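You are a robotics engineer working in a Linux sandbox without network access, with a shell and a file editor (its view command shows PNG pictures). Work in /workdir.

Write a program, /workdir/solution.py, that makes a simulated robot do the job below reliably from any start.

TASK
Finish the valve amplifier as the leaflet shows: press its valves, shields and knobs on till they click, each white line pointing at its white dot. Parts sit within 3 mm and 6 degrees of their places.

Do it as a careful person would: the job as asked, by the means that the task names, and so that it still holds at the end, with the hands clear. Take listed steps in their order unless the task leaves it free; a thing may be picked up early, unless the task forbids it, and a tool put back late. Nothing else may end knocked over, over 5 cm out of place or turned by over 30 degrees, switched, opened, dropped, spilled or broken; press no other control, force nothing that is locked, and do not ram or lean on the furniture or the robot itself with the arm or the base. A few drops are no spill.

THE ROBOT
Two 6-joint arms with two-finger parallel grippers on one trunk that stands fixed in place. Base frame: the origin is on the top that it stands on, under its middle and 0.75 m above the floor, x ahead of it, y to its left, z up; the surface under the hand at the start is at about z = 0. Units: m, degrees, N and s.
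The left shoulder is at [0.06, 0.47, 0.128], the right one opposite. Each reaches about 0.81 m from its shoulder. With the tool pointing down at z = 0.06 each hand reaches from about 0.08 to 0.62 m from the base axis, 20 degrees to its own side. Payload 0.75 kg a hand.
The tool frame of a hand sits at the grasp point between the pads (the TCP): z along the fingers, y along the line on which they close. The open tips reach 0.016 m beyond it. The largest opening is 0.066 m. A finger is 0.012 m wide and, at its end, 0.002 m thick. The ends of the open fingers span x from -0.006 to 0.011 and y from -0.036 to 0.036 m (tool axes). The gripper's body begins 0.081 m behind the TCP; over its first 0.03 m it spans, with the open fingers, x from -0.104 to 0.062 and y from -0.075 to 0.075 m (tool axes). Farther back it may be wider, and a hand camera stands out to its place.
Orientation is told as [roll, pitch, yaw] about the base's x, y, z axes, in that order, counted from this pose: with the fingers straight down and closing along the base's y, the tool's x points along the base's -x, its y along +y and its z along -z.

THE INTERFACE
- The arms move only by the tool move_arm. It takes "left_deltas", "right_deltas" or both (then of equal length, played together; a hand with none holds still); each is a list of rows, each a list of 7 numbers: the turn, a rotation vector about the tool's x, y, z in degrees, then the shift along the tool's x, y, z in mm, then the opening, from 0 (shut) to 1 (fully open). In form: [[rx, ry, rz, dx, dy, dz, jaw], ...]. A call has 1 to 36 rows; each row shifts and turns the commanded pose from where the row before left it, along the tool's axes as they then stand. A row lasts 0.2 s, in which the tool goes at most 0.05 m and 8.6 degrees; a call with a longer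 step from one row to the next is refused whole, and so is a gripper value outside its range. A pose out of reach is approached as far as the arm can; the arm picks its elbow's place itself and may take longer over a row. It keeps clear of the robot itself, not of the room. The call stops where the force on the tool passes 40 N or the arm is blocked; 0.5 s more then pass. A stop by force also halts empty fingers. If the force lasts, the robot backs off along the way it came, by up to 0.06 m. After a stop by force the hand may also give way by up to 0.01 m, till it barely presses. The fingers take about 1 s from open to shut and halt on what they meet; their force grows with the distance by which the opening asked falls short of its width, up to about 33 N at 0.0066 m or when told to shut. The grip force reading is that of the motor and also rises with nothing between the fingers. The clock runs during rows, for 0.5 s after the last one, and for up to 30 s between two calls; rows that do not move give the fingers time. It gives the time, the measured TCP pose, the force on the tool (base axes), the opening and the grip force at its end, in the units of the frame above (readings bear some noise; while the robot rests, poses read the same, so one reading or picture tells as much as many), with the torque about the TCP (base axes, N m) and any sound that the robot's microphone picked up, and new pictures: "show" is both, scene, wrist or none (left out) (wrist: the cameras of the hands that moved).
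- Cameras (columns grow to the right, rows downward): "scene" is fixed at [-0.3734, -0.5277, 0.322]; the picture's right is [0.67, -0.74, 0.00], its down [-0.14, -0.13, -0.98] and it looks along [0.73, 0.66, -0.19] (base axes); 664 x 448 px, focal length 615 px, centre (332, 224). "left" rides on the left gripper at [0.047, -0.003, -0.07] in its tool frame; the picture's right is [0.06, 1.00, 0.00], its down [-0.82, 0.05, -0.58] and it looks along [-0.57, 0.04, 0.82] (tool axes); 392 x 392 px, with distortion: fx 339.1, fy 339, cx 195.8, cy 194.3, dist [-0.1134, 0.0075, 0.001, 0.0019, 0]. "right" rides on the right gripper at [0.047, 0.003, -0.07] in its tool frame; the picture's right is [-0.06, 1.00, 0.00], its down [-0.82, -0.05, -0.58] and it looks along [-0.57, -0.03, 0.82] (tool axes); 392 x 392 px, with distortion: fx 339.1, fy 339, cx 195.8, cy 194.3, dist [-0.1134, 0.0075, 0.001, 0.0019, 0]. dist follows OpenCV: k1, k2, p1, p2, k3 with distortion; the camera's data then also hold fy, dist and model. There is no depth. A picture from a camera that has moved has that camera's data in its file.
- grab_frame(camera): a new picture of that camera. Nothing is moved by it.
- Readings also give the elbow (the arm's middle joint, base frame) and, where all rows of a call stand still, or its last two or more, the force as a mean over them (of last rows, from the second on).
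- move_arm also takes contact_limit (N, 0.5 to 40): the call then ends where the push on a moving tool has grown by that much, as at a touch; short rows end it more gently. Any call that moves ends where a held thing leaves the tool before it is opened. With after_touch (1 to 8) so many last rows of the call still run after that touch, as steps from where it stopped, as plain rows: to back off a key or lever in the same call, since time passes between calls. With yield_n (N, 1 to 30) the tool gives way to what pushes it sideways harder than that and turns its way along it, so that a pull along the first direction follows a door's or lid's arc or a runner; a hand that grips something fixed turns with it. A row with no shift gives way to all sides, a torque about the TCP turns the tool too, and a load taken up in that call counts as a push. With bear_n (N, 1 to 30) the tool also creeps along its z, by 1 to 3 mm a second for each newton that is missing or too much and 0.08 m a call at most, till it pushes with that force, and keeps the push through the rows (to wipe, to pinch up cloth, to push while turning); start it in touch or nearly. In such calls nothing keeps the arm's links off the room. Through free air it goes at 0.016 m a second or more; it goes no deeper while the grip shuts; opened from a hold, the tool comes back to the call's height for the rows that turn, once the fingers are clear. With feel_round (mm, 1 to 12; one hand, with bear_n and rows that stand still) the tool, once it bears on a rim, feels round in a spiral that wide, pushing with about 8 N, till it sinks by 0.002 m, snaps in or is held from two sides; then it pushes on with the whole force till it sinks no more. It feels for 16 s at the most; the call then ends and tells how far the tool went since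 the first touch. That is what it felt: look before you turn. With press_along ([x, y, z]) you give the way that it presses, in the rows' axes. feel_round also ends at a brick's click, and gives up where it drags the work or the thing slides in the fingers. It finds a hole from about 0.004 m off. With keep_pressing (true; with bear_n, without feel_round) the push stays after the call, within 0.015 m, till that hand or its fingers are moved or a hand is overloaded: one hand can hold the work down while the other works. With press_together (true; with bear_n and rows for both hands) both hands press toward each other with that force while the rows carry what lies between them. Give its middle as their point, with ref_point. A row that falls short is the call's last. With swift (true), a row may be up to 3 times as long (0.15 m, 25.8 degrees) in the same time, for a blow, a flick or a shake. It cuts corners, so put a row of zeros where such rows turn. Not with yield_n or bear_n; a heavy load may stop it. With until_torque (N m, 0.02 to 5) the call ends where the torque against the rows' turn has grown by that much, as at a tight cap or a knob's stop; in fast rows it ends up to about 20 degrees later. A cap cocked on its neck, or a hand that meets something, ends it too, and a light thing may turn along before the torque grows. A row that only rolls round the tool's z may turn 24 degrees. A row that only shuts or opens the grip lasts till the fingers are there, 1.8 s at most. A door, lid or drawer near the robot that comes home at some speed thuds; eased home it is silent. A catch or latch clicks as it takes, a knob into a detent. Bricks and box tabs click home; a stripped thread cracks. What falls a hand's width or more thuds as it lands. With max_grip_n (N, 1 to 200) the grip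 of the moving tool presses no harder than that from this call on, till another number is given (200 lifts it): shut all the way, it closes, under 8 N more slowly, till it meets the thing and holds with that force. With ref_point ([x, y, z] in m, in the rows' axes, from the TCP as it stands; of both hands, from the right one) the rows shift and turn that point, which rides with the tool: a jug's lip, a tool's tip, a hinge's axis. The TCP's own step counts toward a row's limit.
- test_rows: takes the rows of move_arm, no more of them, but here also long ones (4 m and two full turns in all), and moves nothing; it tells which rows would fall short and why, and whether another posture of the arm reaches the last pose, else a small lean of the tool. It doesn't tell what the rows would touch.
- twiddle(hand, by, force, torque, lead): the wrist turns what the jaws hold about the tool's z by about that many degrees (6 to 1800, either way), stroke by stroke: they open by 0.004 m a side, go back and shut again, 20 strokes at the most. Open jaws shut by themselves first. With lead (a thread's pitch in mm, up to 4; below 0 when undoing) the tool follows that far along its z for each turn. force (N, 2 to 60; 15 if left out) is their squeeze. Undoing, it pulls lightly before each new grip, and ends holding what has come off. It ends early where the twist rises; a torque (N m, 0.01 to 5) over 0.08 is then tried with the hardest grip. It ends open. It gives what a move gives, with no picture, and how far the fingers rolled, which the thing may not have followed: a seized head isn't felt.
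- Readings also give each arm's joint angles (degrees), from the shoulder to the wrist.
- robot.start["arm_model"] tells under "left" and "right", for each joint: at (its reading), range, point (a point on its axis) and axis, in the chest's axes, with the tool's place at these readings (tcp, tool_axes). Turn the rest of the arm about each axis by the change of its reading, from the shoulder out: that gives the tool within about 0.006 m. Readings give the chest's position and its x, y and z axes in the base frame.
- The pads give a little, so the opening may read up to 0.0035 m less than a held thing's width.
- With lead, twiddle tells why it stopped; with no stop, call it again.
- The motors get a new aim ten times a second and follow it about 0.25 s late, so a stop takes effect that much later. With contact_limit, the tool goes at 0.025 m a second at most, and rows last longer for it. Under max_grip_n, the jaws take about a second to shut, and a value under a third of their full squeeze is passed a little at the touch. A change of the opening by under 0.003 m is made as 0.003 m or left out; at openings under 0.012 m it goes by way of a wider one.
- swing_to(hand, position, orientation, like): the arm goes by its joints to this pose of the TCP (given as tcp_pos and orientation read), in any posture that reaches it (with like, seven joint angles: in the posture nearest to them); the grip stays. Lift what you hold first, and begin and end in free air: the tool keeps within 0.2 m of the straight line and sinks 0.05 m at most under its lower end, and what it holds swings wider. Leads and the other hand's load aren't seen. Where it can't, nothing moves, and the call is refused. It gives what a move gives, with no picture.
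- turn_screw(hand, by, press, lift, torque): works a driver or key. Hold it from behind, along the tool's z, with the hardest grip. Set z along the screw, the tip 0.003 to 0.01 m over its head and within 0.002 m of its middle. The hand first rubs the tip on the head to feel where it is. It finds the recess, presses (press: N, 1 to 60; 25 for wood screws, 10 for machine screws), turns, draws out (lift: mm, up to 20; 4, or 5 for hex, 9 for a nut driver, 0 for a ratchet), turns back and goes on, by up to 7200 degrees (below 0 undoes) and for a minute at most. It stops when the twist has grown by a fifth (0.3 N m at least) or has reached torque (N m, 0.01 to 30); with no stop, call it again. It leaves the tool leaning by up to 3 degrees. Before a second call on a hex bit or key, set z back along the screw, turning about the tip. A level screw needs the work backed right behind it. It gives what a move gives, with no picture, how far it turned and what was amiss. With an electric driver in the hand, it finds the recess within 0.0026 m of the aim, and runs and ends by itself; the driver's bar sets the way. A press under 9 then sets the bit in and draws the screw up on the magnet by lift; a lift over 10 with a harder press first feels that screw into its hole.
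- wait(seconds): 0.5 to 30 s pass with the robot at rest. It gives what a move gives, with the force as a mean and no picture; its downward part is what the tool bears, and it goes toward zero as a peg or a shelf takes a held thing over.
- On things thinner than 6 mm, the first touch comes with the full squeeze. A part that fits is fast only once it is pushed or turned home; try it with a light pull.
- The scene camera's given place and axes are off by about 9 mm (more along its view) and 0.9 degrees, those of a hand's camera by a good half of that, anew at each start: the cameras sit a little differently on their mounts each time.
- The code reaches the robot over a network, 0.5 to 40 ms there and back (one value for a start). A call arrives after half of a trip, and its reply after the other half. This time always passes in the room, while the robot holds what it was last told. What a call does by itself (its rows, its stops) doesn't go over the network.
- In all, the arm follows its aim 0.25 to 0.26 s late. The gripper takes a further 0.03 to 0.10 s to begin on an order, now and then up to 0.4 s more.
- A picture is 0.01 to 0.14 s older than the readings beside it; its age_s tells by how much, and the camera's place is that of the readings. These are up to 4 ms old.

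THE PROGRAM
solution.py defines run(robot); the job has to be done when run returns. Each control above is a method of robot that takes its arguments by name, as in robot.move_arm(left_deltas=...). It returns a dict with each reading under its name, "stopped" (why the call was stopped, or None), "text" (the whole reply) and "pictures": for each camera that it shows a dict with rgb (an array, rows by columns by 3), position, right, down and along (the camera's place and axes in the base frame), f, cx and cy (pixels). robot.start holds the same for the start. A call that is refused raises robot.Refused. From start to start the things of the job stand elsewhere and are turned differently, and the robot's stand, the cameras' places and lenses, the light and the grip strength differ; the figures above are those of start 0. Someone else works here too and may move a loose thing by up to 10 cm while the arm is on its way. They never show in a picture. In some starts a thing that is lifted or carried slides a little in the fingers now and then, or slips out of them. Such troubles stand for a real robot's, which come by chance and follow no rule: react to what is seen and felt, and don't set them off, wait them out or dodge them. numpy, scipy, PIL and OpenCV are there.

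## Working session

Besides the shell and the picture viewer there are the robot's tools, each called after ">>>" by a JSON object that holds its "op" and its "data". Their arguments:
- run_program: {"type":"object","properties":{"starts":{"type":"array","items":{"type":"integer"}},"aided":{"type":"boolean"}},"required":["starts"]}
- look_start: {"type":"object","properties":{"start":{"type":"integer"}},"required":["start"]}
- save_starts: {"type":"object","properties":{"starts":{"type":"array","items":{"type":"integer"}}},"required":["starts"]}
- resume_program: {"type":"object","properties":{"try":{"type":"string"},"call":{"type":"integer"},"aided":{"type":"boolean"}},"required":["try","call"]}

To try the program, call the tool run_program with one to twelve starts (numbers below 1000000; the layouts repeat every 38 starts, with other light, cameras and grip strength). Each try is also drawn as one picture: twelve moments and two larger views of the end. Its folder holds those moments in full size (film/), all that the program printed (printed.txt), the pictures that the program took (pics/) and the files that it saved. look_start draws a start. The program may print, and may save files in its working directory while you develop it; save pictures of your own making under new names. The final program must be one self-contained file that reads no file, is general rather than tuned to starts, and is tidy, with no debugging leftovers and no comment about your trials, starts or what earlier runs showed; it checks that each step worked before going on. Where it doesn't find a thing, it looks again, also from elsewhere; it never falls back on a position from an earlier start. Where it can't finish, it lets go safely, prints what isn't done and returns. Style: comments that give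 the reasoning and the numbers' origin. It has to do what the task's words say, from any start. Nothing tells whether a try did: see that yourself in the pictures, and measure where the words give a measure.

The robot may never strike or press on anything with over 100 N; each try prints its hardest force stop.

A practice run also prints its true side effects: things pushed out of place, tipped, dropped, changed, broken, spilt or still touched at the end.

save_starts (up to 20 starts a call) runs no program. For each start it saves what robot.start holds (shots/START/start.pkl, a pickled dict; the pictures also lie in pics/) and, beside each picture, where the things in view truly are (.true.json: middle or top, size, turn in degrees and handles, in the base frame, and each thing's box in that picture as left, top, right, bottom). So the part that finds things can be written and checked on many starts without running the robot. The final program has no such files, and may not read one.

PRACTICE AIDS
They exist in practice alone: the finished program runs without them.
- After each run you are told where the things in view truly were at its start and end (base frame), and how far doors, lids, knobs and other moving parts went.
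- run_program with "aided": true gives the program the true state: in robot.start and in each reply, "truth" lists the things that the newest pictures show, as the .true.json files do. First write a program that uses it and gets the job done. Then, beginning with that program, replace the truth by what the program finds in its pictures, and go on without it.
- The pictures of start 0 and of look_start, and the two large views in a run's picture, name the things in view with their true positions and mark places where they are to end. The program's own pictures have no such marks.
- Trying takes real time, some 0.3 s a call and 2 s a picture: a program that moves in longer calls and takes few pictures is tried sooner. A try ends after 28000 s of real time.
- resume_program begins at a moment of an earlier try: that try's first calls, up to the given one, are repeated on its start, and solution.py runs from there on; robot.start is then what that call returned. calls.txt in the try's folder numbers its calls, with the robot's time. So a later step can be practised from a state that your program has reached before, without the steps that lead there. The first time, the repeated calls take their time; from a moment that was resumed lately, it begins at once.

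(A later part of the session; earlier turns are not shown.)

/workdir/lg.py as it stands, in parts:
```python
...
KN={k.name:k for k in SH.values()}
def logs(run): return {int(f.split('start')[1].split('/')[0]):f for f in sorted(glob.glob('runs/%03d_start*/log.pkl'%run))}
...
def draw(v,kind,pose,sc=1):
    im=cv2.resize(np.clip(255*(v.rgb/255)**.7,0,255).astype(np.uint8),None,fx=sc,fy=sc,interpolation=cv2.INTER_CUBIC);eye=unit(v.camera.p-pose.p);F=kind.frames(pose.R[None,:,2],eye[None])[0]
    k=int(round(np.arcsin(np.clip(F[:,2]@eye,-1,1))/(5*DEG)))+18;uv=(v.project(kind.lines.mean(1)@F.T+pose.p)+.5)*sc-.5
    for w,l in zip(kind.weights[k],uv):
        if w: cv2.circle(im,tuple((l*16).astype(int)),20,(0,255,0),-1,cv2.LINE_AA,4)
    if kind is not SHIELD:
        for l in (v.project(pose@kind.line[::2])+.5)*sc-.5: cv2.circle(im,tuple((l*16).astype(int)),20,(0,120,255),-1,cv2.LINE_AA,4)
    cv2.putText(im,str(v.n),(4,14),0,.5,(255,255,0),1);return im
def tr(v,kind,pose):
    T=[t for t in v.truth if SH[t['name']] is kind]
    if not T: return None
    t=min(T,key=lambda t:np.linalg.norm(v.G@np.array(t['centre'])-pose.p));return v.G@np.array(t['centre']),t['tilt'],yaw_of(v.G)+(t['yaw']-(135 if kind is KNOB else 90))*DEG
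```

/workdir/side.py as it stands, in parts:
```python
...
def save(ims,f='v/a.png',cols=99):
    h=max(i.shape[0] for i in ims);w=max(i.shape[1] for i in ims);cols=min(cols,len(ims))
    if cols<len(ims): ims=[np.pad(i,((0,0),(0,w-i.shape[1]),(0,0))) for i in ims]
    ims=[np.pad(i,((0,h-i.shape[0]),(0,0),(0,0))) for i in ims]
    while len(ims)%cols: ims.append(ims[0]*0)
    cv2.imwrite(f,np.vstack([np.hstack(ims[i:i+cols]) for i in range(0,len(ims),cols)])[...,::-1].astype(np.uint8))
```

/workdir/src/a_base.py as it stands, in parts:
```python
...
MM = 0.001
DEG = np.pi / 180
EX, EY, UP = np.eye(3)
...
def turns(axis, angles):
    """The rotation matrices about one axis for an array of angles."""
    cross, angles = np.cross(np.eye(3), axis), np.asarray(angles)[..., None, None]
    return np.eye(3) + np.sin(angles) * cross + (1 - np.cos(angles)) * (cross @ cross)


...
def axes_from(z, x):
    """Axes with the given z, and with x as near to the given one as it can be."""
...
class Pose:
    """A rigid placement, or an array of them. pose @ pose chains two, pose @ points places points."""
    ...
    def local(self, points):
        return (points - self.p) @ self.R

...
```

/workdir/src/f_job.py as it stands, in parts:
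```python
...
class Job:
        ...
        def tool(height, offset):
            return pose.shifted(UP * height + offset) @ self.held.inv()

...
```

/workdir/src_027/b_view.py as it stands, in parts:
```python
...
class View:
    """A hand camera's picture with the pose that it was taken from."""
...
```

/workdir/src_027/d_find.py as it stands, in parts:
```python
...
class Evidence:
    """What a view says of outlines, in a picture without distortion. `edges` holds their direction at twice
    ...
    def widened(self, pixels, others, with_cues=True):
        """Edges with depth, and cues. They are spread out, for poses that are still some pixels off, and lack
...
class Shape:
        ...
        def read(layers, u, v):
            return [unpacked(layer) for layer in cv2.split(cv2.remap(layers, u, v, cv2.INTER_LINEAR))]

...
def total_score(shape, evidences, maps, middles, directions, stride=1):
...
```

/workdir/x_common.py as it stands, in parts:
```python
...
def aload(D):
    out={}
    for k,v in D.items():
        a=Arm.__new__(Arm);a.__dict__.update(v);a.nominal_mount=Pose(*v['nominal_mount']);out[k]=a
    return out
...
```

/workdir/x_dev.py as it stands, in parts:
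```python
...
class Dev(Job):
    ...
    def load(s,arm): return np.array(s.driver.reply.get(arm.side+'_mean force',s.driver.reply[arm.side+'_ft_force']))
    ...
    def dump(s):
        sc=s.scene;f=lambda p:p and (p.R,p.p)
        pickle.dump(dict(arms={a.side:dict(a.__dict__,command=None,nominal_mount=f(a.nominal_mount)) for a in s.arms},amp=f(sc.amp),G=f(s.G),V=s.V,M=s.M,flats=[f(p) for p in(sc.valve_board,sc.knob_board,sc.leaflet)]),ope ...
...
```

View /workdir/v/a.png

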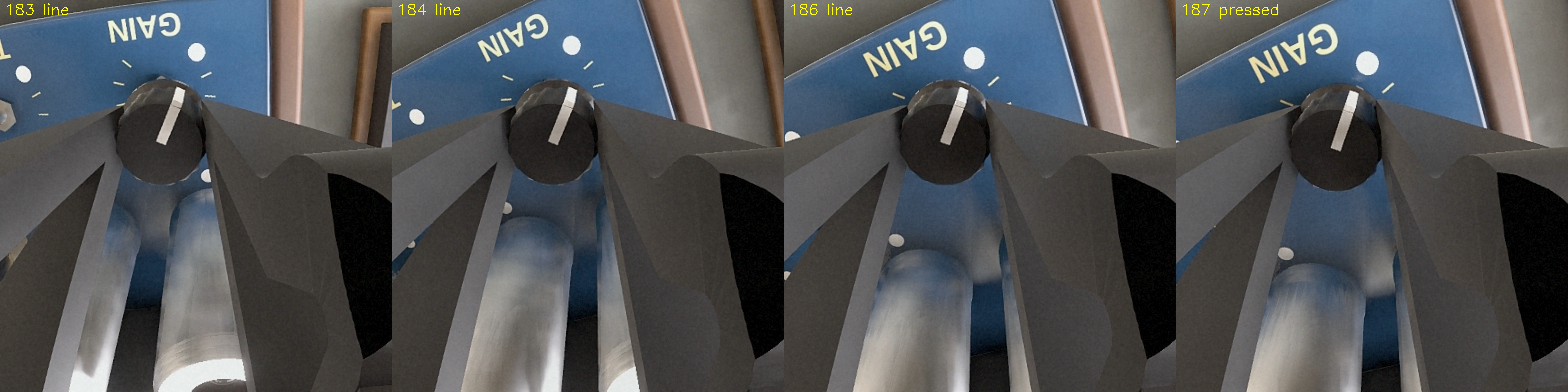

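```bash
cd /workdir; grep -B3 "^ 591" runs/033_start12/log.txt | cut -c1-250 | head -3; echo S8; grep -v "examine.* l0\.\|examine sh" runs/033_start8/log.txt | cut -c1-400 | awk '!/pre0.[123]/ || /SETB/' | cut -c1-400 | sed -n 2,200p | grep -v "put e.*CLICKED" | head -70
```

```text
 537  73 examine short valve [292.  84.  38.] n 4 q0.21 f458  e0.2,-0.0,1.4 t29/29 
 537  73 plan short valve left c3.5 r5.0 h46 b5 p-17 roll272 g8.6 > UP [251. 195.  45.] cpu 74
 566  76    pre0.25 [closed w26.2 e0.5,0.1,1.4 t29/29] [lifted w26.0 e0.4,4.5,12.6 t30/20]
S8
 388  55 examine tall valve [334. 531.  16.] n 4 q0.16 f447  e-1.2,-0.1,0.7 t89/91 
 426  61 examine tall valve [386. 290.  16.] n 6 q0.13 f458  e-0.1,-0.4,1.0 t86/90 
 426  61 survey [1, 1, 1] sho91:0.13 tal89:0.16 sho31:0.16 tal86:0.13 shi0:0.38 shi100:0.24 kno2:0.29 kno3:0.28 kno88:0.24  cpu 65
 472  65 plan short valve left c3.5 r5.6 h53 b4 p-15 roll268 g8.8 > UP [336. 396.  45.] cpu 73
 521  70    [hover w25.8 e-1.3,0.6,-0.3 t0/1 y-72.8] 9:7.2 2:-0.3 [down w25.8 e-1.7,0.7,-0.2 t0/1 y-73.0]
 522  71   put e-1.5,2.2,-0.0 t0/0 
 551  75 plan short valve left c0.0 r6.9 h39 b1 p0 roll180 g6.9 > GOAL [310. 225.  86.] cpu 76
 606  82    [L-0.9 c0.74 e0.3,0.1,-0.2 t0/0 y-0.0] 9:7.1 2:0.5 [L2.3 c0.62 e0.5,-0.2,-0.4 t0/0 y-1.0] [L-0.1 c0.55 e0.6,-0.3,-0.3 t0/0 y1.9] F14:13 F18:17 <snap> F22:23 d[-0.4  0.4 -1.5] [pressed w28.1 e0.2,0.1,-0.8 t0/0 y1.7]
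 638  87 SETBACK a short valve is not where it was
 848 123 examine tall valve [385. 290.  16.] n 4 q0.14 f443  e-0.3,0.1,0.7 t91/90 
 848 123 survey [1, 1, 1] tal91:0.16 sho90:0.14 tal91:0.14 shi1:0.35 shi100:0.25 kno2:0.31 kno1:0.35 kno88:0.26  cpu 127
 892 127 plan short valve left c12.2 r4.1 h17 b10 p-96 roll81 g5.2 > LIE [452. 456.  15.] cpu 138
 946 131    [down w28.5 e-1.5,0.0,-0.2 t90/91]
 947 132   put e-1.5,0.4,-0.3 t90/91 
 976 136 plan short valve left c6.4 r4.0 h35 b7 p-54 roll85 g6.1 > UP [336. 396.  45.] cpu 145
1026 141    [hover w28.1 e-0.7,0.7,0.5 t0/2 y50.2] 9:5.1 [down w28.1 e-0.2,0.6,2.7 t0/3 y50.2]
1026 142   put e-1.0,1.0,-0.0 t0/0 
1050 146 plan short valve left c0.0 r5.9 h51 b13 p-0 roll180 g8.5 > GOAL [310. 175.  86.] cpu 148
1123 154    [L-10.4 c0.73 e0.9,0.1,-0.4 t0/0 y10.0] [L0.2 c0.70 e0.0,0.6,-0.3 t0/0 y-0.8] 9:8.5 2:1.1 [L1.2 c0.60 e0.4,0.1,0.1 t0/0 y-0.8] [L0.2 c0.63 e0.4,0.1,0.1 t0/0 y1.0] F14:14 F18:20 F22:22 <snap> F26:26 d[-0.1  0.2 -1.9] [pressed w25.8 e0.4,0.2,-0.8 t0/0 y1.3]
1157 159 examine tall valve [386. 290.  16.] n 4 q0.15 f427  e-0.1,-0.0,0.9 t90/90 
1157 159 plan tall valve left c6.1 r4.6 h64 b6 p49 roll270 g4.9 > UP [336. 396.  58.] cpu 165
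1212 164    [hover w27.0 e0.3,0.4,0.3 t0/1 y135.1] 9:8.1 2:1.0 [down w27.0 e0.7,0.1,0.0 t0/1 y135.1]
1212 165   put e0.0,0.0,-0.0 t0/0 
1231 169 plan tall valve left c0.0 r5.2 h79 b9 p-0 roll180 g5.2 > GOAL [310. 124.  99.] cpu 169
1290 176    [L1.8 c0.73 e0.7,0.2,3.0 t0/0 y-2.1] 9:8.8 2:4.1 [L1.5 c0.63 e0.9,0.1,3.3 t0/0 y0.0] [L-0.6 c0.64 e0.9,0.1,3.3 t0/0 y1.0] F14:16 F18:18 F22:21 <snap> F26:24 d[-0.5  0.1 -1.5] [pressed w27.0 e0.4,0.1,2.8 t0/0 y0.2]
1319 181 examine tall valve [334. 531.  16.] n 4 q0.16 f530  e-1.4,-0.2,0.7 t90/91 
1319 181 plan tall valve left c6.1 r4.6 h73 b6 p-49 roll272 g6.6 > UP [266. 396.  58.] cpu 179
1366 186    [hover w26.6 e-1.3,-0.5,5.0 t0/1 y-13.3] 9:9.1 2:4.5 [down w26.6 e-1.5,-0.7,4.6 t1/1 y-14.1]
1367 187   put e-4.0,-0.3,-0.0 t0/0 
1396 191 plan tall valve left c0.0 r6.4 h80 b10 p0 roll180 g7.9 > GOAL [310.  75.  99.] cpu 183
1458 197    [L-0.5 c0.69 e0.4,0.6,0.3 t0/0 y0.1] 9:8.7 2:1.4 [L0.4 c0.64 e-0.2,0.1,0.5 t0/0 y-0.8] F14:12 F18:19 F22:22 <snap> F26:28 d[ 0.4 -0.  -2. ] [pressed w27.0 e0.2,0.2,-0.5 t0/0 y-0.4]
1482 202 plan shield left c1.1 r5.1 h34 b4 p-23 roll298 g5.1 > GOAL [310. 175.  88.] cpu 190
1552 207    [hover w36.1 e0.3,-0.1,-0.3 t0/0] 66:65.2 57:56.1 48:47.3 39:38.4 30:29.8 22:21.0 13:11.8 4:3.9 [down w36.1 e-0.4,-0.1,-0.0 t0/0]
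1553 208   put e0.0,-0.0,-1.0 t0/0 
1576 209    push left F14:14 F18:20 F22:22 <snap> F26:27 d[-0.   0.6  0.2] e0.0,-0.0,0.0 t0/0
1611 213 plan shield left c7.7 r4.2 h21 b6 p106 roll318 g5.3 > LIE [426. 382.  18.] cpu 208
1697 217    [down w35.3 e-0.5,2.3,-1.0 t90/90]
1698 218   put e-5.0,1.1,-0.8 t90/90 
1724 222 plan shield left c3.9 r4.8 h27 b4 p37 roll94 g4.8 > GOAL [310. 225.  88.] cpu 219
1786 227    [hover w35.0 e0.6,0.1,0.6 t0/0] 66:65.2 57:57.4 49:49.8 42:41.5 34:32.0 24:21.5 14:13.2 5:3.4 [down w35.0 e-0.6,1.1,-0.7 t0/3]
1786 228   put e0.0,-0.0,-1.0 t0/0 
1809 229    push left F14:15 F18:19 <snap> F22:23 d[-0.  -0.9  0.1] e0.0,-0.0,0.0 t0/0
1841 233 plan knob left c0.3 r4.7 h10 b12 p6 roll224 g5.0 > GOAL [252. 212.  61.] cpu 223
1898 239    [L1.2 c0.98 e-1.2,0.5,0.2 t0/0 y-0.7] 8:7.8 2:1.8 [L-0.2 c0.98 e-0.4,-0.5,-0.2 t0/0 y-0.0] F14:14 <snap> F18:20 d[-0.4  0.4 -1.1] [pressed w20.9 e-0.8,-0.1,0.7 t0/0 y0.1]
1927 244 plan knob left c0.8 r5.1 h12 b10 p4 roll222 g5.2 > GOAL [252. 150.  61.] cpu 227
1991 251    [L5.6 c0.89 e0.4,0.4,0.5 t0/1 y-5.5] [L0.0 c0.84 e0.8,0.2,0.3 t1/1 y-0.6] 8:6.8 2:1.6 [L0.2 c0.81 e0.6,-0.4,-0.3 t0/0 y-0.1] F14:16 <snap> F18:18 d[-0.1  0.1 -1.3] [pressed w20.5 e0.5,-0.2,0.4 t0/0 y-0.1]
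2030 256 examine knob [300.  15.  11.] n 4 q0.26 f94  e0.3,0.0,0.5 t87/88 
2030 256 plan knob left c20.3 r4.1 h8 b10 p100 roll269 g5.8 > LIE [426. 412.  12.] cpu 235
2078 260    [down w20.1 e0.4,1.5,0.5 t90/91]
2079 261   put e1.2,2.3,0.7 t90/88 
2096 265 examine knob [423. 410.  11.] n 4 q0.25 f138  e-1.4,0.8,-0.1 t89/88 
2096 265 plan knob left c10.3 r3.9 h12 b12 p33 roll268 g5.9 > UP [425. 466.   9.] cpu 240
2148 269    [down w20.1 e-1.1,0.3,3.2 t0/1 y-154.4]
2148 270   put e-1.8,0.1,0.0 t0/0 
2170 274 plan knob left c0.0 r6.1 h12 b11 p-0 roll216 g6.7 > GOAL [252.  88.  61.] cpu 243
2441 279    [L5.7 c0.75 e-0.2,-0.3,3.6 t1/1 y-5.5] [L-0.2 c0.79 e0.5,-0.0,3.7 t1/1 y0.5] 8:7.3 2:6.8 8:7.8 <snap> 2:6.0 8:6.5 2:6.4 8:6.6 2:6.5 8:6.8 2:6.8 8:6.7 2:6.5 8:7.1 2:7.0 8:7.2 2:7.0 8:7.4 2:7.3 8:7.8 2:7.6 8:7.8 2:7.7 8:8.1 2:8.0 8:8.2 2:8.0 8:8.2 2:8.3 8:8.6 2:8.5 8:8.8 2:8.6 8:8.9 2:8.6 8:9.0 2:9.0 8:9.0 2:8.8
2441 279 SETBACK a knob doesn't go in
2444 280   STOP ['withdraw', 'withdraw', 'slide'] stopped in row 5 (left hand): the held thing left the tool; the commanded pose is now the measured one [64. 18. 89. -1. 75. 46.] True
2444 280 SETBACK a knob has slipped out
2584 312 search
2665 322 searched []
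2665 322 survey [1, 1, 1] kno0:0.16  cpu 280
2689 326 plan knob left c0.0 r6.1 h12 b8 p-0 roll236 g6.1 > GOAL [252.  88.  61.] cpu 283
2738 332   MOVED valve amplifier [-2.  4.  4.] -3.0
2738 333    pre0.02 [closed w20.5 e-0.2,-0.1,0.5 t0/0 y-0.9] [lifted w20.5 e-0.4,-0.3,0.6 t3/3 y-0.1]
2742 333   MOVED valve amplifier [ 2. -1.  2.] 0.0
2752 334   MOVED valve amplifier [-1. -2. -5.] 2.0
2768 337    [L-3.4 c0.67 e-0.8,0.1,1.2 t2/4 y3.5] 8:5.4 [L-1.9 c0.70 e-0.8,-0.1,1.7 t1/1 y1.9] [L-0.0 c0.36 e-0.5,-0.1,2.4 t1/0 y0.8] F14:10 F18:13 F22:19 F26:24 F30:25 F33:25 d[ 0.3 -0.  -0.7] [pressed w20.1 e-0.3,-0.1,1.7 t1/0 y2.2]
2768 338   put e3.0,-2.0,0.0 t0/0 y2.0 
2798 339    push left F14:13 F18:16 F22:21 F26:26 F30:30 F33:34 d[ 0.4 -0.1  0.8] e3.0,-2.0,0.0 t0/0 y2.0
```

```bash
cd /workdir; export OMP_NUM_THREADS=1 OPENBLAS_NUM_THREADS=1; cat > t29.py <<'EOF'
# collect in-hand views
exec(open('lg.py').read())
import sys
out=[]
for run in map(int,sys.argv[1:]):
  for s,f in logs(run).items():
    if (run,s)==(27,4): lim=103
    else: lim=1e9
    D=pickle.load(open(f,'rb'));k=0
    for n,d in enumerate(D['V']):
        if d['tag']=='closed': k+=1
        if d['part'] and d['tag'] in('closed','lifted','hover','line') and n<lim:
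            out.append(dict(d,run=run,s=s,n=n+1,k=k,arm=D['arms'][d['side']],G=D['G'],amp=D['amp'],flats=D['flats']))
pickle.dump(out,open('inhand.pkl','wb'));print(len(out))
EOF
python3 t29.py 27 33; cat > ih.py <<'EOF'
exec(open('lg.py').read())
def inhand():
    out=[]
    for d in pickle.load(open('inhand.pkl','rb')):
        arm=aload({0:d['arm']})[0];v=View(arm,d['q'],dict(d['pic'],rgb=cv2.imdecode(d['pic']['jpg'],1)),d['width'])
        v.kind=KN[d['part']];v.held=Pose(*d['held']);v.truth=d['truth'];v.G=Pose(*d['G']);v.n=d['n'];v.tag=d['tag'];v.id=(d['run'],d['s'],d['k'])
        v.t=tr(v,v.kind,v.tool@v.held)
        if v.t is None: continue
        v.err=v.held.local(v.tool.local(v.t[0]));v.dt=v.t[1]-np.arccos((v.tool@v.held).R[2,2].clip(-1,1))/DEG
        v.pitch=np.arctan2(-v.held.R[0,2],-v.held.R[2,2])/DEG
        if np.linalg.norm(v.err)<.03: out.append(v)
    return out
EOF
cat > t30.py <<'EOF'
exec(open('ih.py').read())
np.set_printoptions(precision=1,suppress=True,linewidth=200)
V=inhand();seen=set();ims=[]
for v in V:
    if v.tag!='closed' and (np.linalg.norm(v.err)>2.5*MM or abs(v.dt)>4) and v.id not in seen:
        seen.add(v.id);print(v.id,v.n,v.tag,v.kind.name,'pitch%.0f'%v.pitch,v.err/MM,'dt%.0f'%v.dt);ims.append(draw(v,v.kind,v.tool@v.held))
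print(len({v.id for v in V}));save(ims[:12],cols=4)
EOF
python3 t30.py
```

```text
544Traceback (most recent call last):
  File "/workdir/t30.py", line 3, in <module>
    V=inhand();seen=set();ims=[]
  File "<string>", line 7, in inhand
  File "<string>", line 22, in tr
KeyError: 'valve amplifier'
```

View /workdir/v/a.png

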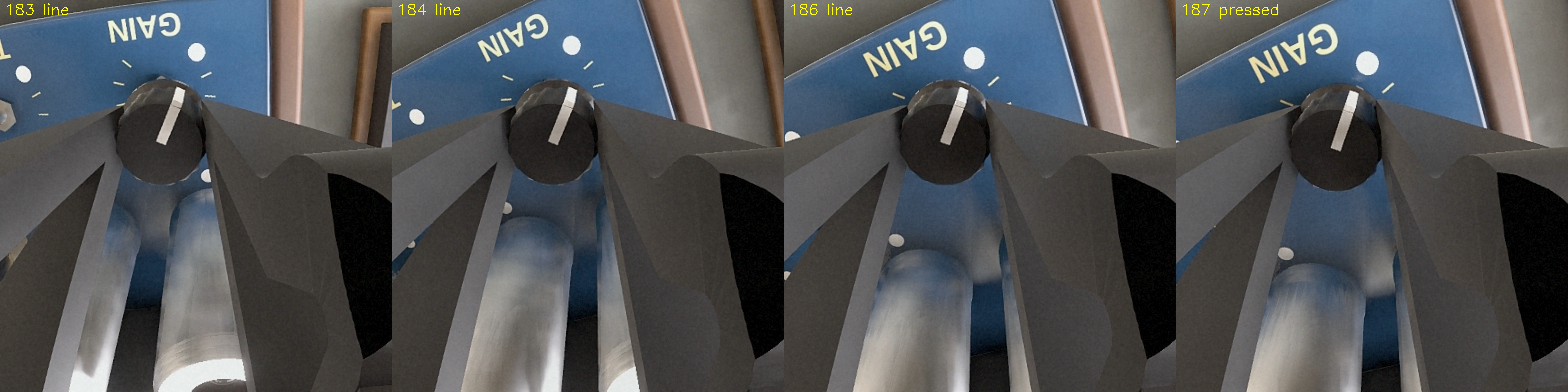

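```bash
cd /workdir; export OMP_NUM_THREADS=1 OPENBLAS_NUM_THREADS=1; sed -i "s/if SH\[t\['name'\]\] is kind/if SH.get(t['name']) is kind/" lg.py; python3 t30.py
```

```text
(27, 25, 6) 118 lifted shield pitch52 [ 0.5  1.2 -2.3] dt-1
(27, 4, 3) 81 line tall valve pitch-0 [ 0.2 -0.5 -4. ] dt-0
(33, 0, 5) 145 lifted tall valve pitch-69 [-2.   1.4 -3.2] dt1
(33, 0, 6) 155 lifted tall valve pitch-1 [-0.5  1.3 -3.8] dt-0
(33, 0, 7) 172 lifted shield pitch-44 [-1.  -0.2 -2.5] dt-1
(33, 0, 8) 183 lifted shield pitch-45 [ 0.6  0.7 -2.8] dt-1
(33, 0, 9) 192 lifted shield pitch30 [-3.1 -1.1  0.7] dt-0
(33, 0, 10) 206 line knob pitch31 [-0.3 -0.3  0.4] dt14
(33, 0, 12) 229 lifted knob pitch-10 [2.5 0.3 0.6] dt1
(33, 12, 2) 76 lifted short valve pitch17 [ -0.5 -10.1  -8.7] dt-10
(33, 12, 6) 121 hover tall valve pitch-60 [ 2.1  2.  -1.3] dt1
(33, 12, 13) 206 lifted knob pitch-6 [-0.8 -0.4 -1.9] dt9
(33, 12, 14) 226 lifted knob pitch-6 [-0.1  0.1 -0.7] dt5
(33, 12, 15) 244 lifted knob pitch-5 [ 0.   0.5 -2.1] dt5
(33, 31, 2) 73 lifted short valve pitch-43 [-2.5 -0.3 -0.1] dt2
(33, 31, 5) 107 lifted tall valve pitch0 [ 2.6 -0.3  1. ] dt-0
(33, 31, 6) 118 lifted shield pitch45 [ 1.  -0.7 -2.6] dt0
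(33, 31, 8) 140 lifted knob pitch-14 [-1.9 -2.2 -0.6] dt-0
(33, 31, 9) 151 lifted knob pitch-2 [ 2.4  0.9 -1. ] dt0
(33, 31, 10) 202 lifted knob pitch-5 [-2.7 -0.5 -0.4] dt-0
(33, 4, 10) 159 lifted knob pitch78 [-1.   1.3 -1.9] dt2
(33, 8, 7) 172 lifted tall valve pitch0 [ 1.   0.4 -3. ] dt-0
(33, 8, 8) 185 hover tall valve pitch48 [ 0.1 -1.4 -5. ] dt1
(33, 8, 17) 278 line knob pitch0 [ 0.  -0.3 -3.6] dt0
148
```

View /workdir/v/a.png

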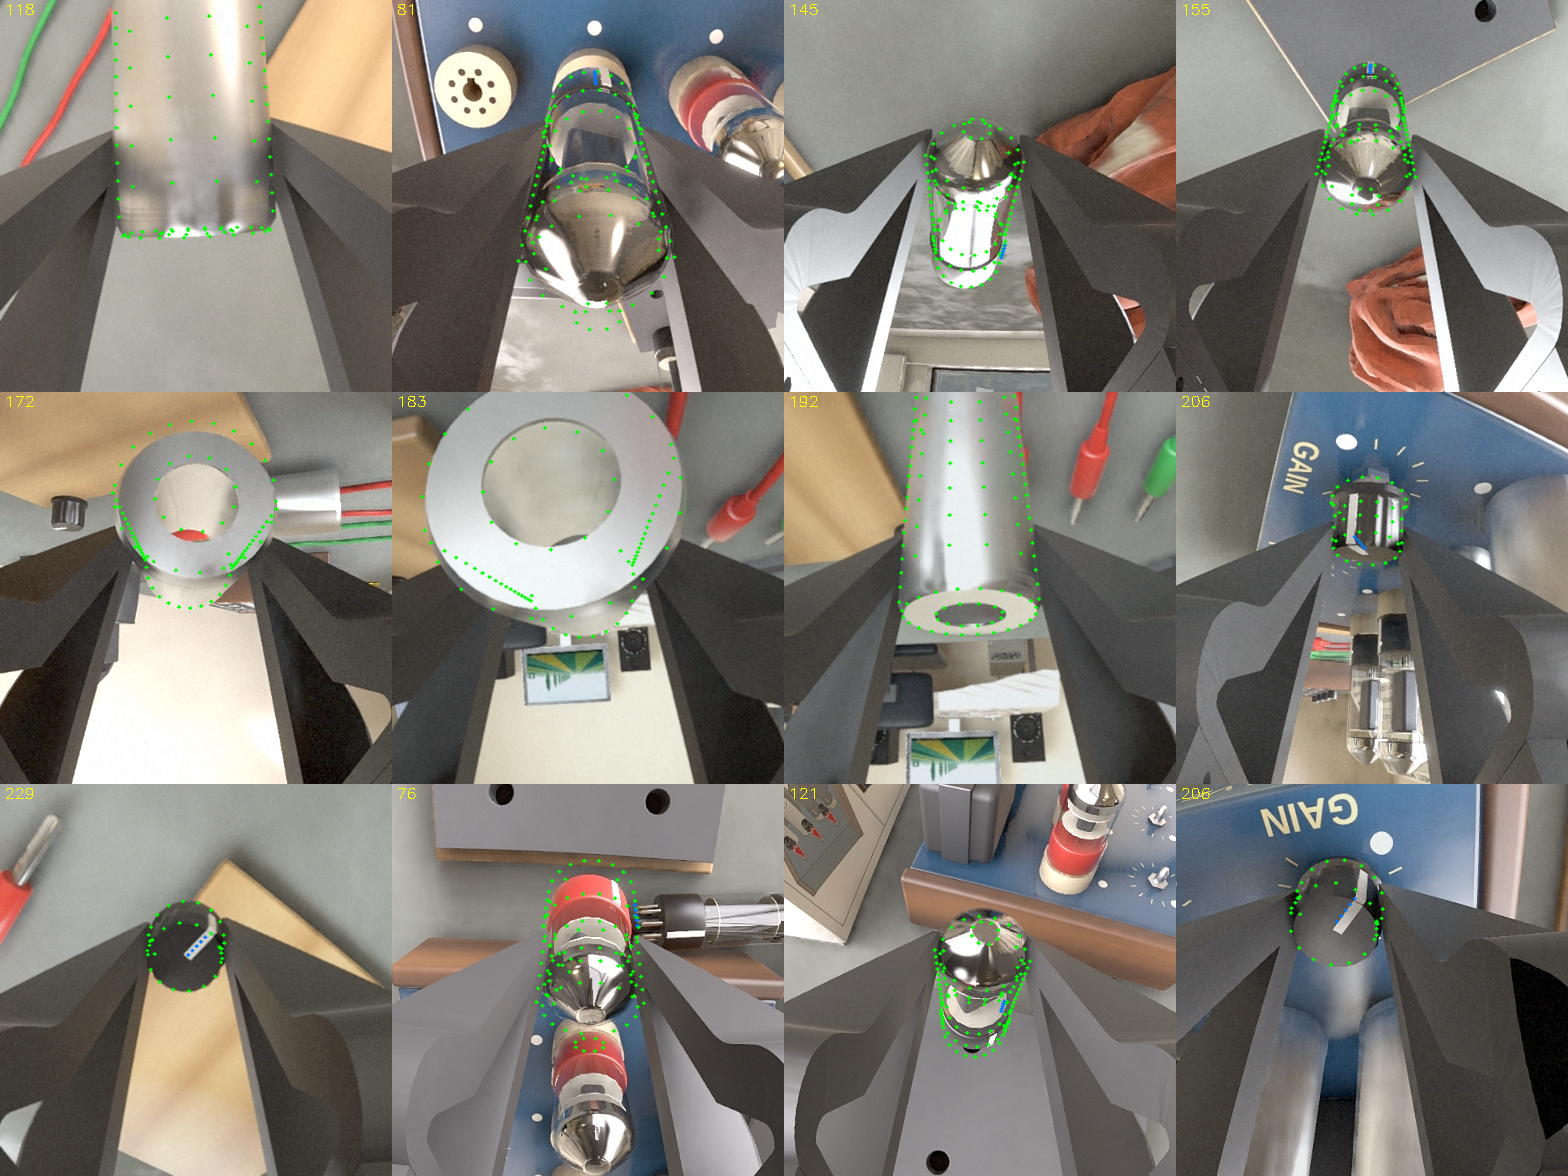

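```bash
cd /workdir; export OMP_NUM_THREADS=1 OPENBLAS_NUM_THREADS=1; cat > t31.py <<'EOF'
exec(open('ih.py').read())
import sys
np.set_printoptions(precision=1,suppress=True,linewidth=200)
def held_pose(kind,evidence,held,pinch,rng,W=(6,6,4)):
    tool=evidence.view.tool;x=np.zeros((1,3));spread=np.array([4*MM,7*MM,10*DEG])
    def score(x,maps):
        R=turns(EY,x[:,2]);mid=pinch+R@(held.p-pinch)+np.c_[x[:,0],0*x[:,0],x[:,1]];d=R@held.R[:,2]
        g,s=total_score(kind,[evidence],[maps],tool@mid,d@tool.R.T);return g,s,mid,d
    for pixels,size in((5,1),(3.5,.35),(2,.12)):
        maps=evidence.widened(pixels,());x=np.vstack([x,np.zeros((1,3)),x[rng.integers(len(x),size=2500)]+rng.normal(0,size,(2500,3))*spread])
        g,s,mid,d=score(x,maps);c=g-np.linalg.norm(x/spread,axis=1)*0.04*np.median(s)
        g0=g[np.flatnonzero(~x.any(1))[0]];k=np.argsort(-c)[:25];x=x[k]
    k=k[0];return Pose(axes_from(d[k],held.R[:,0]),mid[k]),x[0],g[k]/s[k],g0/s[k]
V=[v for v in inhand() if v.tag in('hover','line') or v.id==(33,12,2)];rng=np.random.default_rng(0);R=[];seen=set()
for v in V:
    if v.id in seen and v.id!=(33,12,2) or v.id[:2]==(33,12) and v.id[2]>12: continue
    seen.add(v.id);e=Evidence(v,[]);a=v.held.R[:,2];pinch=v.held.p+a*np.clip((np.array([0,0,6*MM])-v.held.p)@a,-v.kind.length/2,v.kind.length/2)
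    h,x,q,q0=held_pose(v.kind,e,v.held,pinch,rng);t=v.tool.local(v.t[0]);e0=(v.held.p-t)/MM;e1=(h.p-t)/MM;tl=np.arccos((v.tool@h).R[2,2].clip(-1,1))/DEG
    R.append((v.kind.name,np.hypot(*e0[::2]),np.hypot(*e1[::2]),abs(v.dt),abs(tl-v.t[1]),q,q0))
    if max(R[-1][1:3])>2.2 or max(R[-1][3:5])>4: print(v.id,v.n,v.kind.name[:5],'p%.0f'%v.pitch,'e0',e0,'e1',e1,'dt %.0f>%.0f'%(v.dt,v.t[1]-tl),'x',x/[MM,MM,DEG],'q %.2f>%.2f'%(q0,q))
for k in KN:
    A=np.array([r[1:] for r in R if r[0]==k]);np.set_printoptions(precision=2);print(k,len(A),np.median(A,0),np.percentile(A,90,0))
EOF
time python3 t31.py
```

```text
(27, 1, 3) 123 short p-0 e0 [ 0.6  0.1 -0.1] e1 [-0.6  0.1 -2.9] dt -0>-6 x [-1.7 -2.9 -7.1] q 0.09>0.18
(27, 1, 5) 143 short p-37 e0 [-0.  -0.3 -0.3] e1 [ 10.4  -0.3 -12.4] dt 2>-7 x [  8.2 -13.5  10.3] q 0.05>0.33
(27, 1, 6) 153 short p0 e0 [ 0.3 -0.2  0.5] e1 [ 4.1 -0.2  3. ] dt -0>-6 x [ 6.2  2.7 -7.8] q 0.23>0.39
(27, 1, 9) 190 tall  p7 e0 [-0.   0.1  0.1] e1 [ 0.7  0.1 -2.2] dt 1>0 x [ 1.2 -2.3 -1.1] q 0.26>0.29
(27, 1, 10) 203 shiel p-44 e0 [-0.1  0.2 -0.1] e1 [-0.1  0.2 -3.3] dt 1>0 x [ 0.2 -3.  -0.5] q 0.06>0.26
(27, 10, 2) 74 short p0 e0 [-0.3 -0.6 -0.6] e1 [-0.  -0.6 -2.6] dt -0>-2 x [-0.2 -2.   1.5] q 0.27>0.30
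(27, 10, 3) 85 tall  p-69 e0 [ 0.2  0.4 -0.5] e1 [ 1.3  0.4 -2.4] dt 1>-1 x [ 0.7 -2.9  2. ] q 0.32>0.35
(27, 10, 4) 95 tall  p0 e0 [-0.2 -0.4  0.9] e1 [ 1.1 -0.4 -3.5] dt 0>-3 x [ 0.7 -4.4  3.8] q 0.17>0.22
(27, 10, 6) 115 tall  p-44 e0 [ 0.1  0.4 -0.6] e1 [ 1.9  0.4 -2.2] dt 2>1 x [ 1.7 -1.7  0.4] q 0.37>0.45
(27, 10, 12) 175 knob p17 e0 [ 0.2  0.  -0.3] e1 [ 1.2  0.  -3.2] dt -0>-2 x [ 0.8 -2.8  1.3] q 0.30>0.42
(27, 25, 1) 59 short p-1 e0 [-0.8  0.5  0.6] e1 [-0.7  0.5 -2. ] dt 1>-5 x [ 0.3 -2.6 -5.3] q 0.10>0.24
(27, 25, 2) 70 short p-0 e0 [-0.5  0.4  0.9] e1 [-2.   0.4  1.4] dt 1>-2 x [-0.8  0.6 -2.5] q 0.15>0.23
(27, 25, 6) 119 shiel p52 e0 [-1.5  0.8  0.5] e1 [ 0.4  0.8 -2.6] dt -0>-4 x [ 3.  -4.5 -4.2] q 0.10>0.41
(27, 25, 9) 151 knob p-5 e0 [1.6 0.  0.2] e1 [ 2.2  0.  -2. ] dt -0>-2 x [ 0.4 -2.2  2.1] q 0.36>0.45
(27, 3, 1) 59 short p0 e0 [-0.7  0.4  0.3] e1 [ 2.5  0.4 -2.2] dt -0>-19 x [  1.7  -2.8 -19.3] q 0.17>0.39
(27, 3, 2) 70 short p0 e0 [-0.3 -0.   0.1] e1 [ 2.3 -0.  -2.7] dt -0>-18 x [  7.8  -2.  -17.6] q 0.19>0.42
(27, 3, 4) 98 tall  p-50 e0 [-0.1 -0.  -2.2] e1 [ 2.5 -0.  -3.9] dt 1>-0 x [ 2.1 -2.3  1.4] q 0.31>0.37
(27, 3, 5) 108 tall  p10 e0 [-0.  -0.5  0.3] e1 [ 0.5 -0.5 -2.7] dt 1>-0 x [ 1.2 -3.1 -1.3] q 0.20>0.26
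(27, 4, 2) 70 short p0 e0 [ 1.2 -0.   0.6] e1 [ 1.4 -0.  -1.9] dt -0>-0 x [ 0.1 -2.5  0.1] q 0.26>0.31
(27, 4, 3) 81 tall  p-0 e0 [-0.2 -0.5 -4. ] e1 [ 0.8 -0.5 -1. ] dt -0>-1 x [ 1.   3.  -1.2] q 0.01>0.26
(27, 4, 4) 93 tall  p-0 e0 [-0.3 -0.2  0.9] e1 [ 0.8 -0.2 -4.5] dt -0>-0 x [ 1.3 -5.3 -0.3] q 0.23>0.33
(33, 0, 1) 63 short p0 e0 [0.3 0.5 0. ] e1 [-1.   0.5 -1.6] dt -0>-5 x [-1.4 -1.6 -5.4] q 0.25>0.31
(33, 0, 6) 156 tall  p-1 e0 [-0.4 -0.1 -3.7] e1 [ 0.2 -0.1 -2.8] dt -0>-1 x [ 1.   0.9 -0.8] q 0.28>0.39
(33, 1, 3) 78 short p-0 e0 [0.2 0.  0.8] e1 [-0.9  0.  -2.3] dt -0>-6 x [-0.7 -3.  -6.1] q 0.14>0.26
(33, 1, 5) 100 short p0 e0 [-0.3  0.4  0.5] e1 [-1.1  0.4 -2.2] dt -0>-5 x [ 0.7 -2.7 -4.7] q 0.19>0.26
(33, 1, 9) 146 shiel p-42 e0 [-0.7  0.4  0.1] e1 [-0.5  0.4 -3.8] dt 1>-1 x [ 0.8 -3.4 -2.3] q 0.23>0.30
(33, 1, 13) 180 shiel p22 e0 [ 1.1 -0.1 -0.5] e1 [-2.8 -0.1  2.7] dt -0>-6 x [-3.4  2.9  6.6] q 0.24>0.35
(33, 1, 14) 191 knob p21 e0 [-0.1  0.1  0.1] e1 [ 0.9  0.1 -2.3] dt 1>-1 x [ 0.8 -2.4  1.5] q 0.41>0.50
(33, 12, 1) 65 short p0 e0 [0.3 0.5 0.6] e1 [ 0.   0.5 -2.8] dt -0>-9 x [-1.  -3.4 -9.1] q 0.17>0.26
(33, 12, 2) 76 short p17 e0 [  7.    0.8 -11.3] e1 [ 2.2  0.8 -2.1] dt -10>2 x [ -2.6   8.8 -11.4] q -0.03>0.38
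(33, 12, 2) 77 short p17 e0 [  6.4   0.1 -12.5] e1 [ 1.2  0.1 -4.7] dt 10>-2 x [ -2.9   7.4 -12.1] q -0.10>0.30
(33, 12, 5) 109 tall  p16 e0 [-0.3  0.1  0.4] e1 [ 1.3  0.1 -3.5] dt -0>-6 x [ 3.2 -4.3 -5.9] q 0.22>0.29
(33, 12, 6) 121 tall  p-60 e0 [-0.3 -0.8 -3. ] e1 [ 2.4 -0.8 -2.5] dt 1>-1 x [ 1.9 -0.8  2.6] q 0.24>0.43
(33, 12, 8) 141 tall  p27 e0 [ 0.  -0.2  0.9] e1 [ 0.5 -0.2 -1.7] dt -0>-5 x [ 2.5 -3.5 -5.2] q 0.22>0.30
(33, 31, 1) 63 short p0 e0 [-0.6  0.4  0.2] e1 [-1.1  0.4 -7.4] dt -0>-4 x [-1.1 -7.6  4.4] q 0.14>0.26
(33, 31, 2) 74 short p-43 e0 [ 2.  -1.2 -2.4] e1 [ 2.  -1.2 -2. ] dt 2>2 x [-0.   0.5 -0.1] q 0.41>0.42
(33, 31, 3) 84 short p0 e0 [-0.7 -0.   0.2] e1 [-1.9 -0.  -1.3] dt -0>-2 x [-0.8 -1.5 -1.5] q 0.17>0.26
(33, 31, 5) 108 tall  p0 e0 [ 0.8 -0.3  0.3] e1 [ 1.5 -0.3 -2.1] dt 1>1 x [ 0.5 -2.4  0.5] q 0.23>0.27
(33, 31, 8) 141 knob p-14 e0 [1.  0.3 0.4] e1 [-1.5  0.3  0.8] dt -0>-16 x [ -0.9   1.  -15.6] q 0.26>0.47
(33, 31, 10) 203 knob p-5 e0 [-0.8 -1.4 -0.3] e1 [  6.2  -1.4 -14. ] dt -0>-19 x [  9.4 -13.1 -19.2] q 0.33>0.50
(33, 4, 1) 59 short p-2 e0 [ 1.1 -0.2 -0.4] e1 [ 2.1 -0.2  0. ] dt -0>-20 x [  3.1   0.9 -19.6] q 0.21>0.38
(33, 4, 2) 71 short p0 e0 [ 0.4 -0.7  0.8] e1 [-0.1 -0.7 -1.3] dt -0>-4 x [ 0.8 -2.1 -4.1] q 0.25>0.29
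(33, 4, 4) 95 tall  p0 e0 [ 0.1 -0.8  0.8] e1 [ 0.5 -0.8 -3.3] dt -0>-1 x [ 0.  -4.1  0.8] q 0.19>0.29
(33, 4, 7) 128 knob p-2 e0 [ 1.1 -0.3 -1.2] e1 [ 1.5 -0.3 -1.9] dt 1>1 x [ 0.4 -0.6  0. ] q 0.37>0.37
(33, 8, 2) 79 short p-0 e0 [-0.3  0.1  0.2] e1 [ 4.9  0.1 -9.2] dt -0>-24 x [  4.3  -9.6 -24.1] q 0.13>0.34
(33, 8, 5) 150 short p0 e0 [-0.9  0.1  0.4] e1 [-0.2  0.1 -3.2] dt -0>-2 x [ 1.6 -3.5 -2.3] q 0.30>0.37
(33, 8, 6) 163 tall  p-49 e0 [-0.1  0.3 -0.5] e1 [ 2.4  0.3 -2.1] dt 1>-1 x [ 2.2 -1.8  1.2] q 0.28>0.36
(33, 8, 7) 173 tall  p0 e0 [-0.7  0.2 -3. ] e1 [ 0.   0.2 -3. ] dt -0>-0 x [ 0.7 -0.  -0.1] q 0.31>0.37
(33, 8, 8) 185 tall  p48 e0 [-2.8 -0.1 -4.4] e1 [-0.1 -0.1 -1.7] dt 1>-0 x [2.4 3.1 1.2] q 0.01>0.31
(33, 8, 9) 195 tall  p-0 e0 [-0.4  0.6 -0.3] e1 [ 0.   0.6 -3.1] dt -0>-1 x [-0.2 -2.7  1. ] q 0.30>0.35
(33, 8, 12) 226 shiel p-37 e0 [ 0.4 -0.6 -0.4] e1 [-1.  -0.6 -2. ] dt -0>-5 x [-2.3 -2.3 -4.6] q 0.13>0.26
(33, 8, 13) 237 knob p-6 e0 [ 1.2  0.5 -0.1] e1 [-1.2  0.5 16.5] dt -0>-18 x [ -0.5  17.  -17.8] q 0.12>0.29
(33, 8, 14) 248 knob p-4 e0 [-0.4  0.5 -0.6] e1 [-2.9  0.5 18. ] dt 1>-18 x [  0.2  19.2 -19.2] q 0.09>0.24
(33, 8, 17) 278 knob p0 e0 [ 0.1 -0.3 -3.6] e1 [ 0.5 -0.3 -1.4] dt 0>0 x [ 0.4  2.2 -0.2] q -0.11>0.16
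(33, 8, 19) 334 knob p-0 e0 [ 0.8  0.3 -1.2] e1 [6.5 0.3 3.2] dt 2>-3 x [ 6.2  4.5 -6.6] q 0.02>0.30
(33, 8, 20) 352 knob p0 e0 [-0.3 -0.1 -0.8] e1 [-1.9 -0.1 17.6] dt 2>-15 x [  1.3  18.9 -20.4] q -0.01>0.27
(33, 8, 21) 366 knob p-0 e0 [-0.5  0.1 -0.8] e1 [-2.   0.1 18.4] dt 3>-15 x [  0.7  19.6 -21. ] q -0.01>0.22
short valve 36 [0.78 2.23 0.26 1.95 0.29 0.2 ] [ 1.37  4.94  2.06 13.51  0.4   0.32]
tall valve 32 [0.84 1.9  0.38 0.85 0.29 0.22] [3.09 3.62 1.57 1.76 0.37 0.31]
shield 21 [0.85 1.5  0.4  0.61 0.35 0.24] [1.57 3.25 0.85 3.98 0.42 0.38]
knob 31 [0.7  1.72 0.26 1.41 0.4  0.33] [ 1.6  16.5   1.81 15.93  0.49  0.45]
real	0m17.964s
user	0m17.025s
sys	0m0.877s
```

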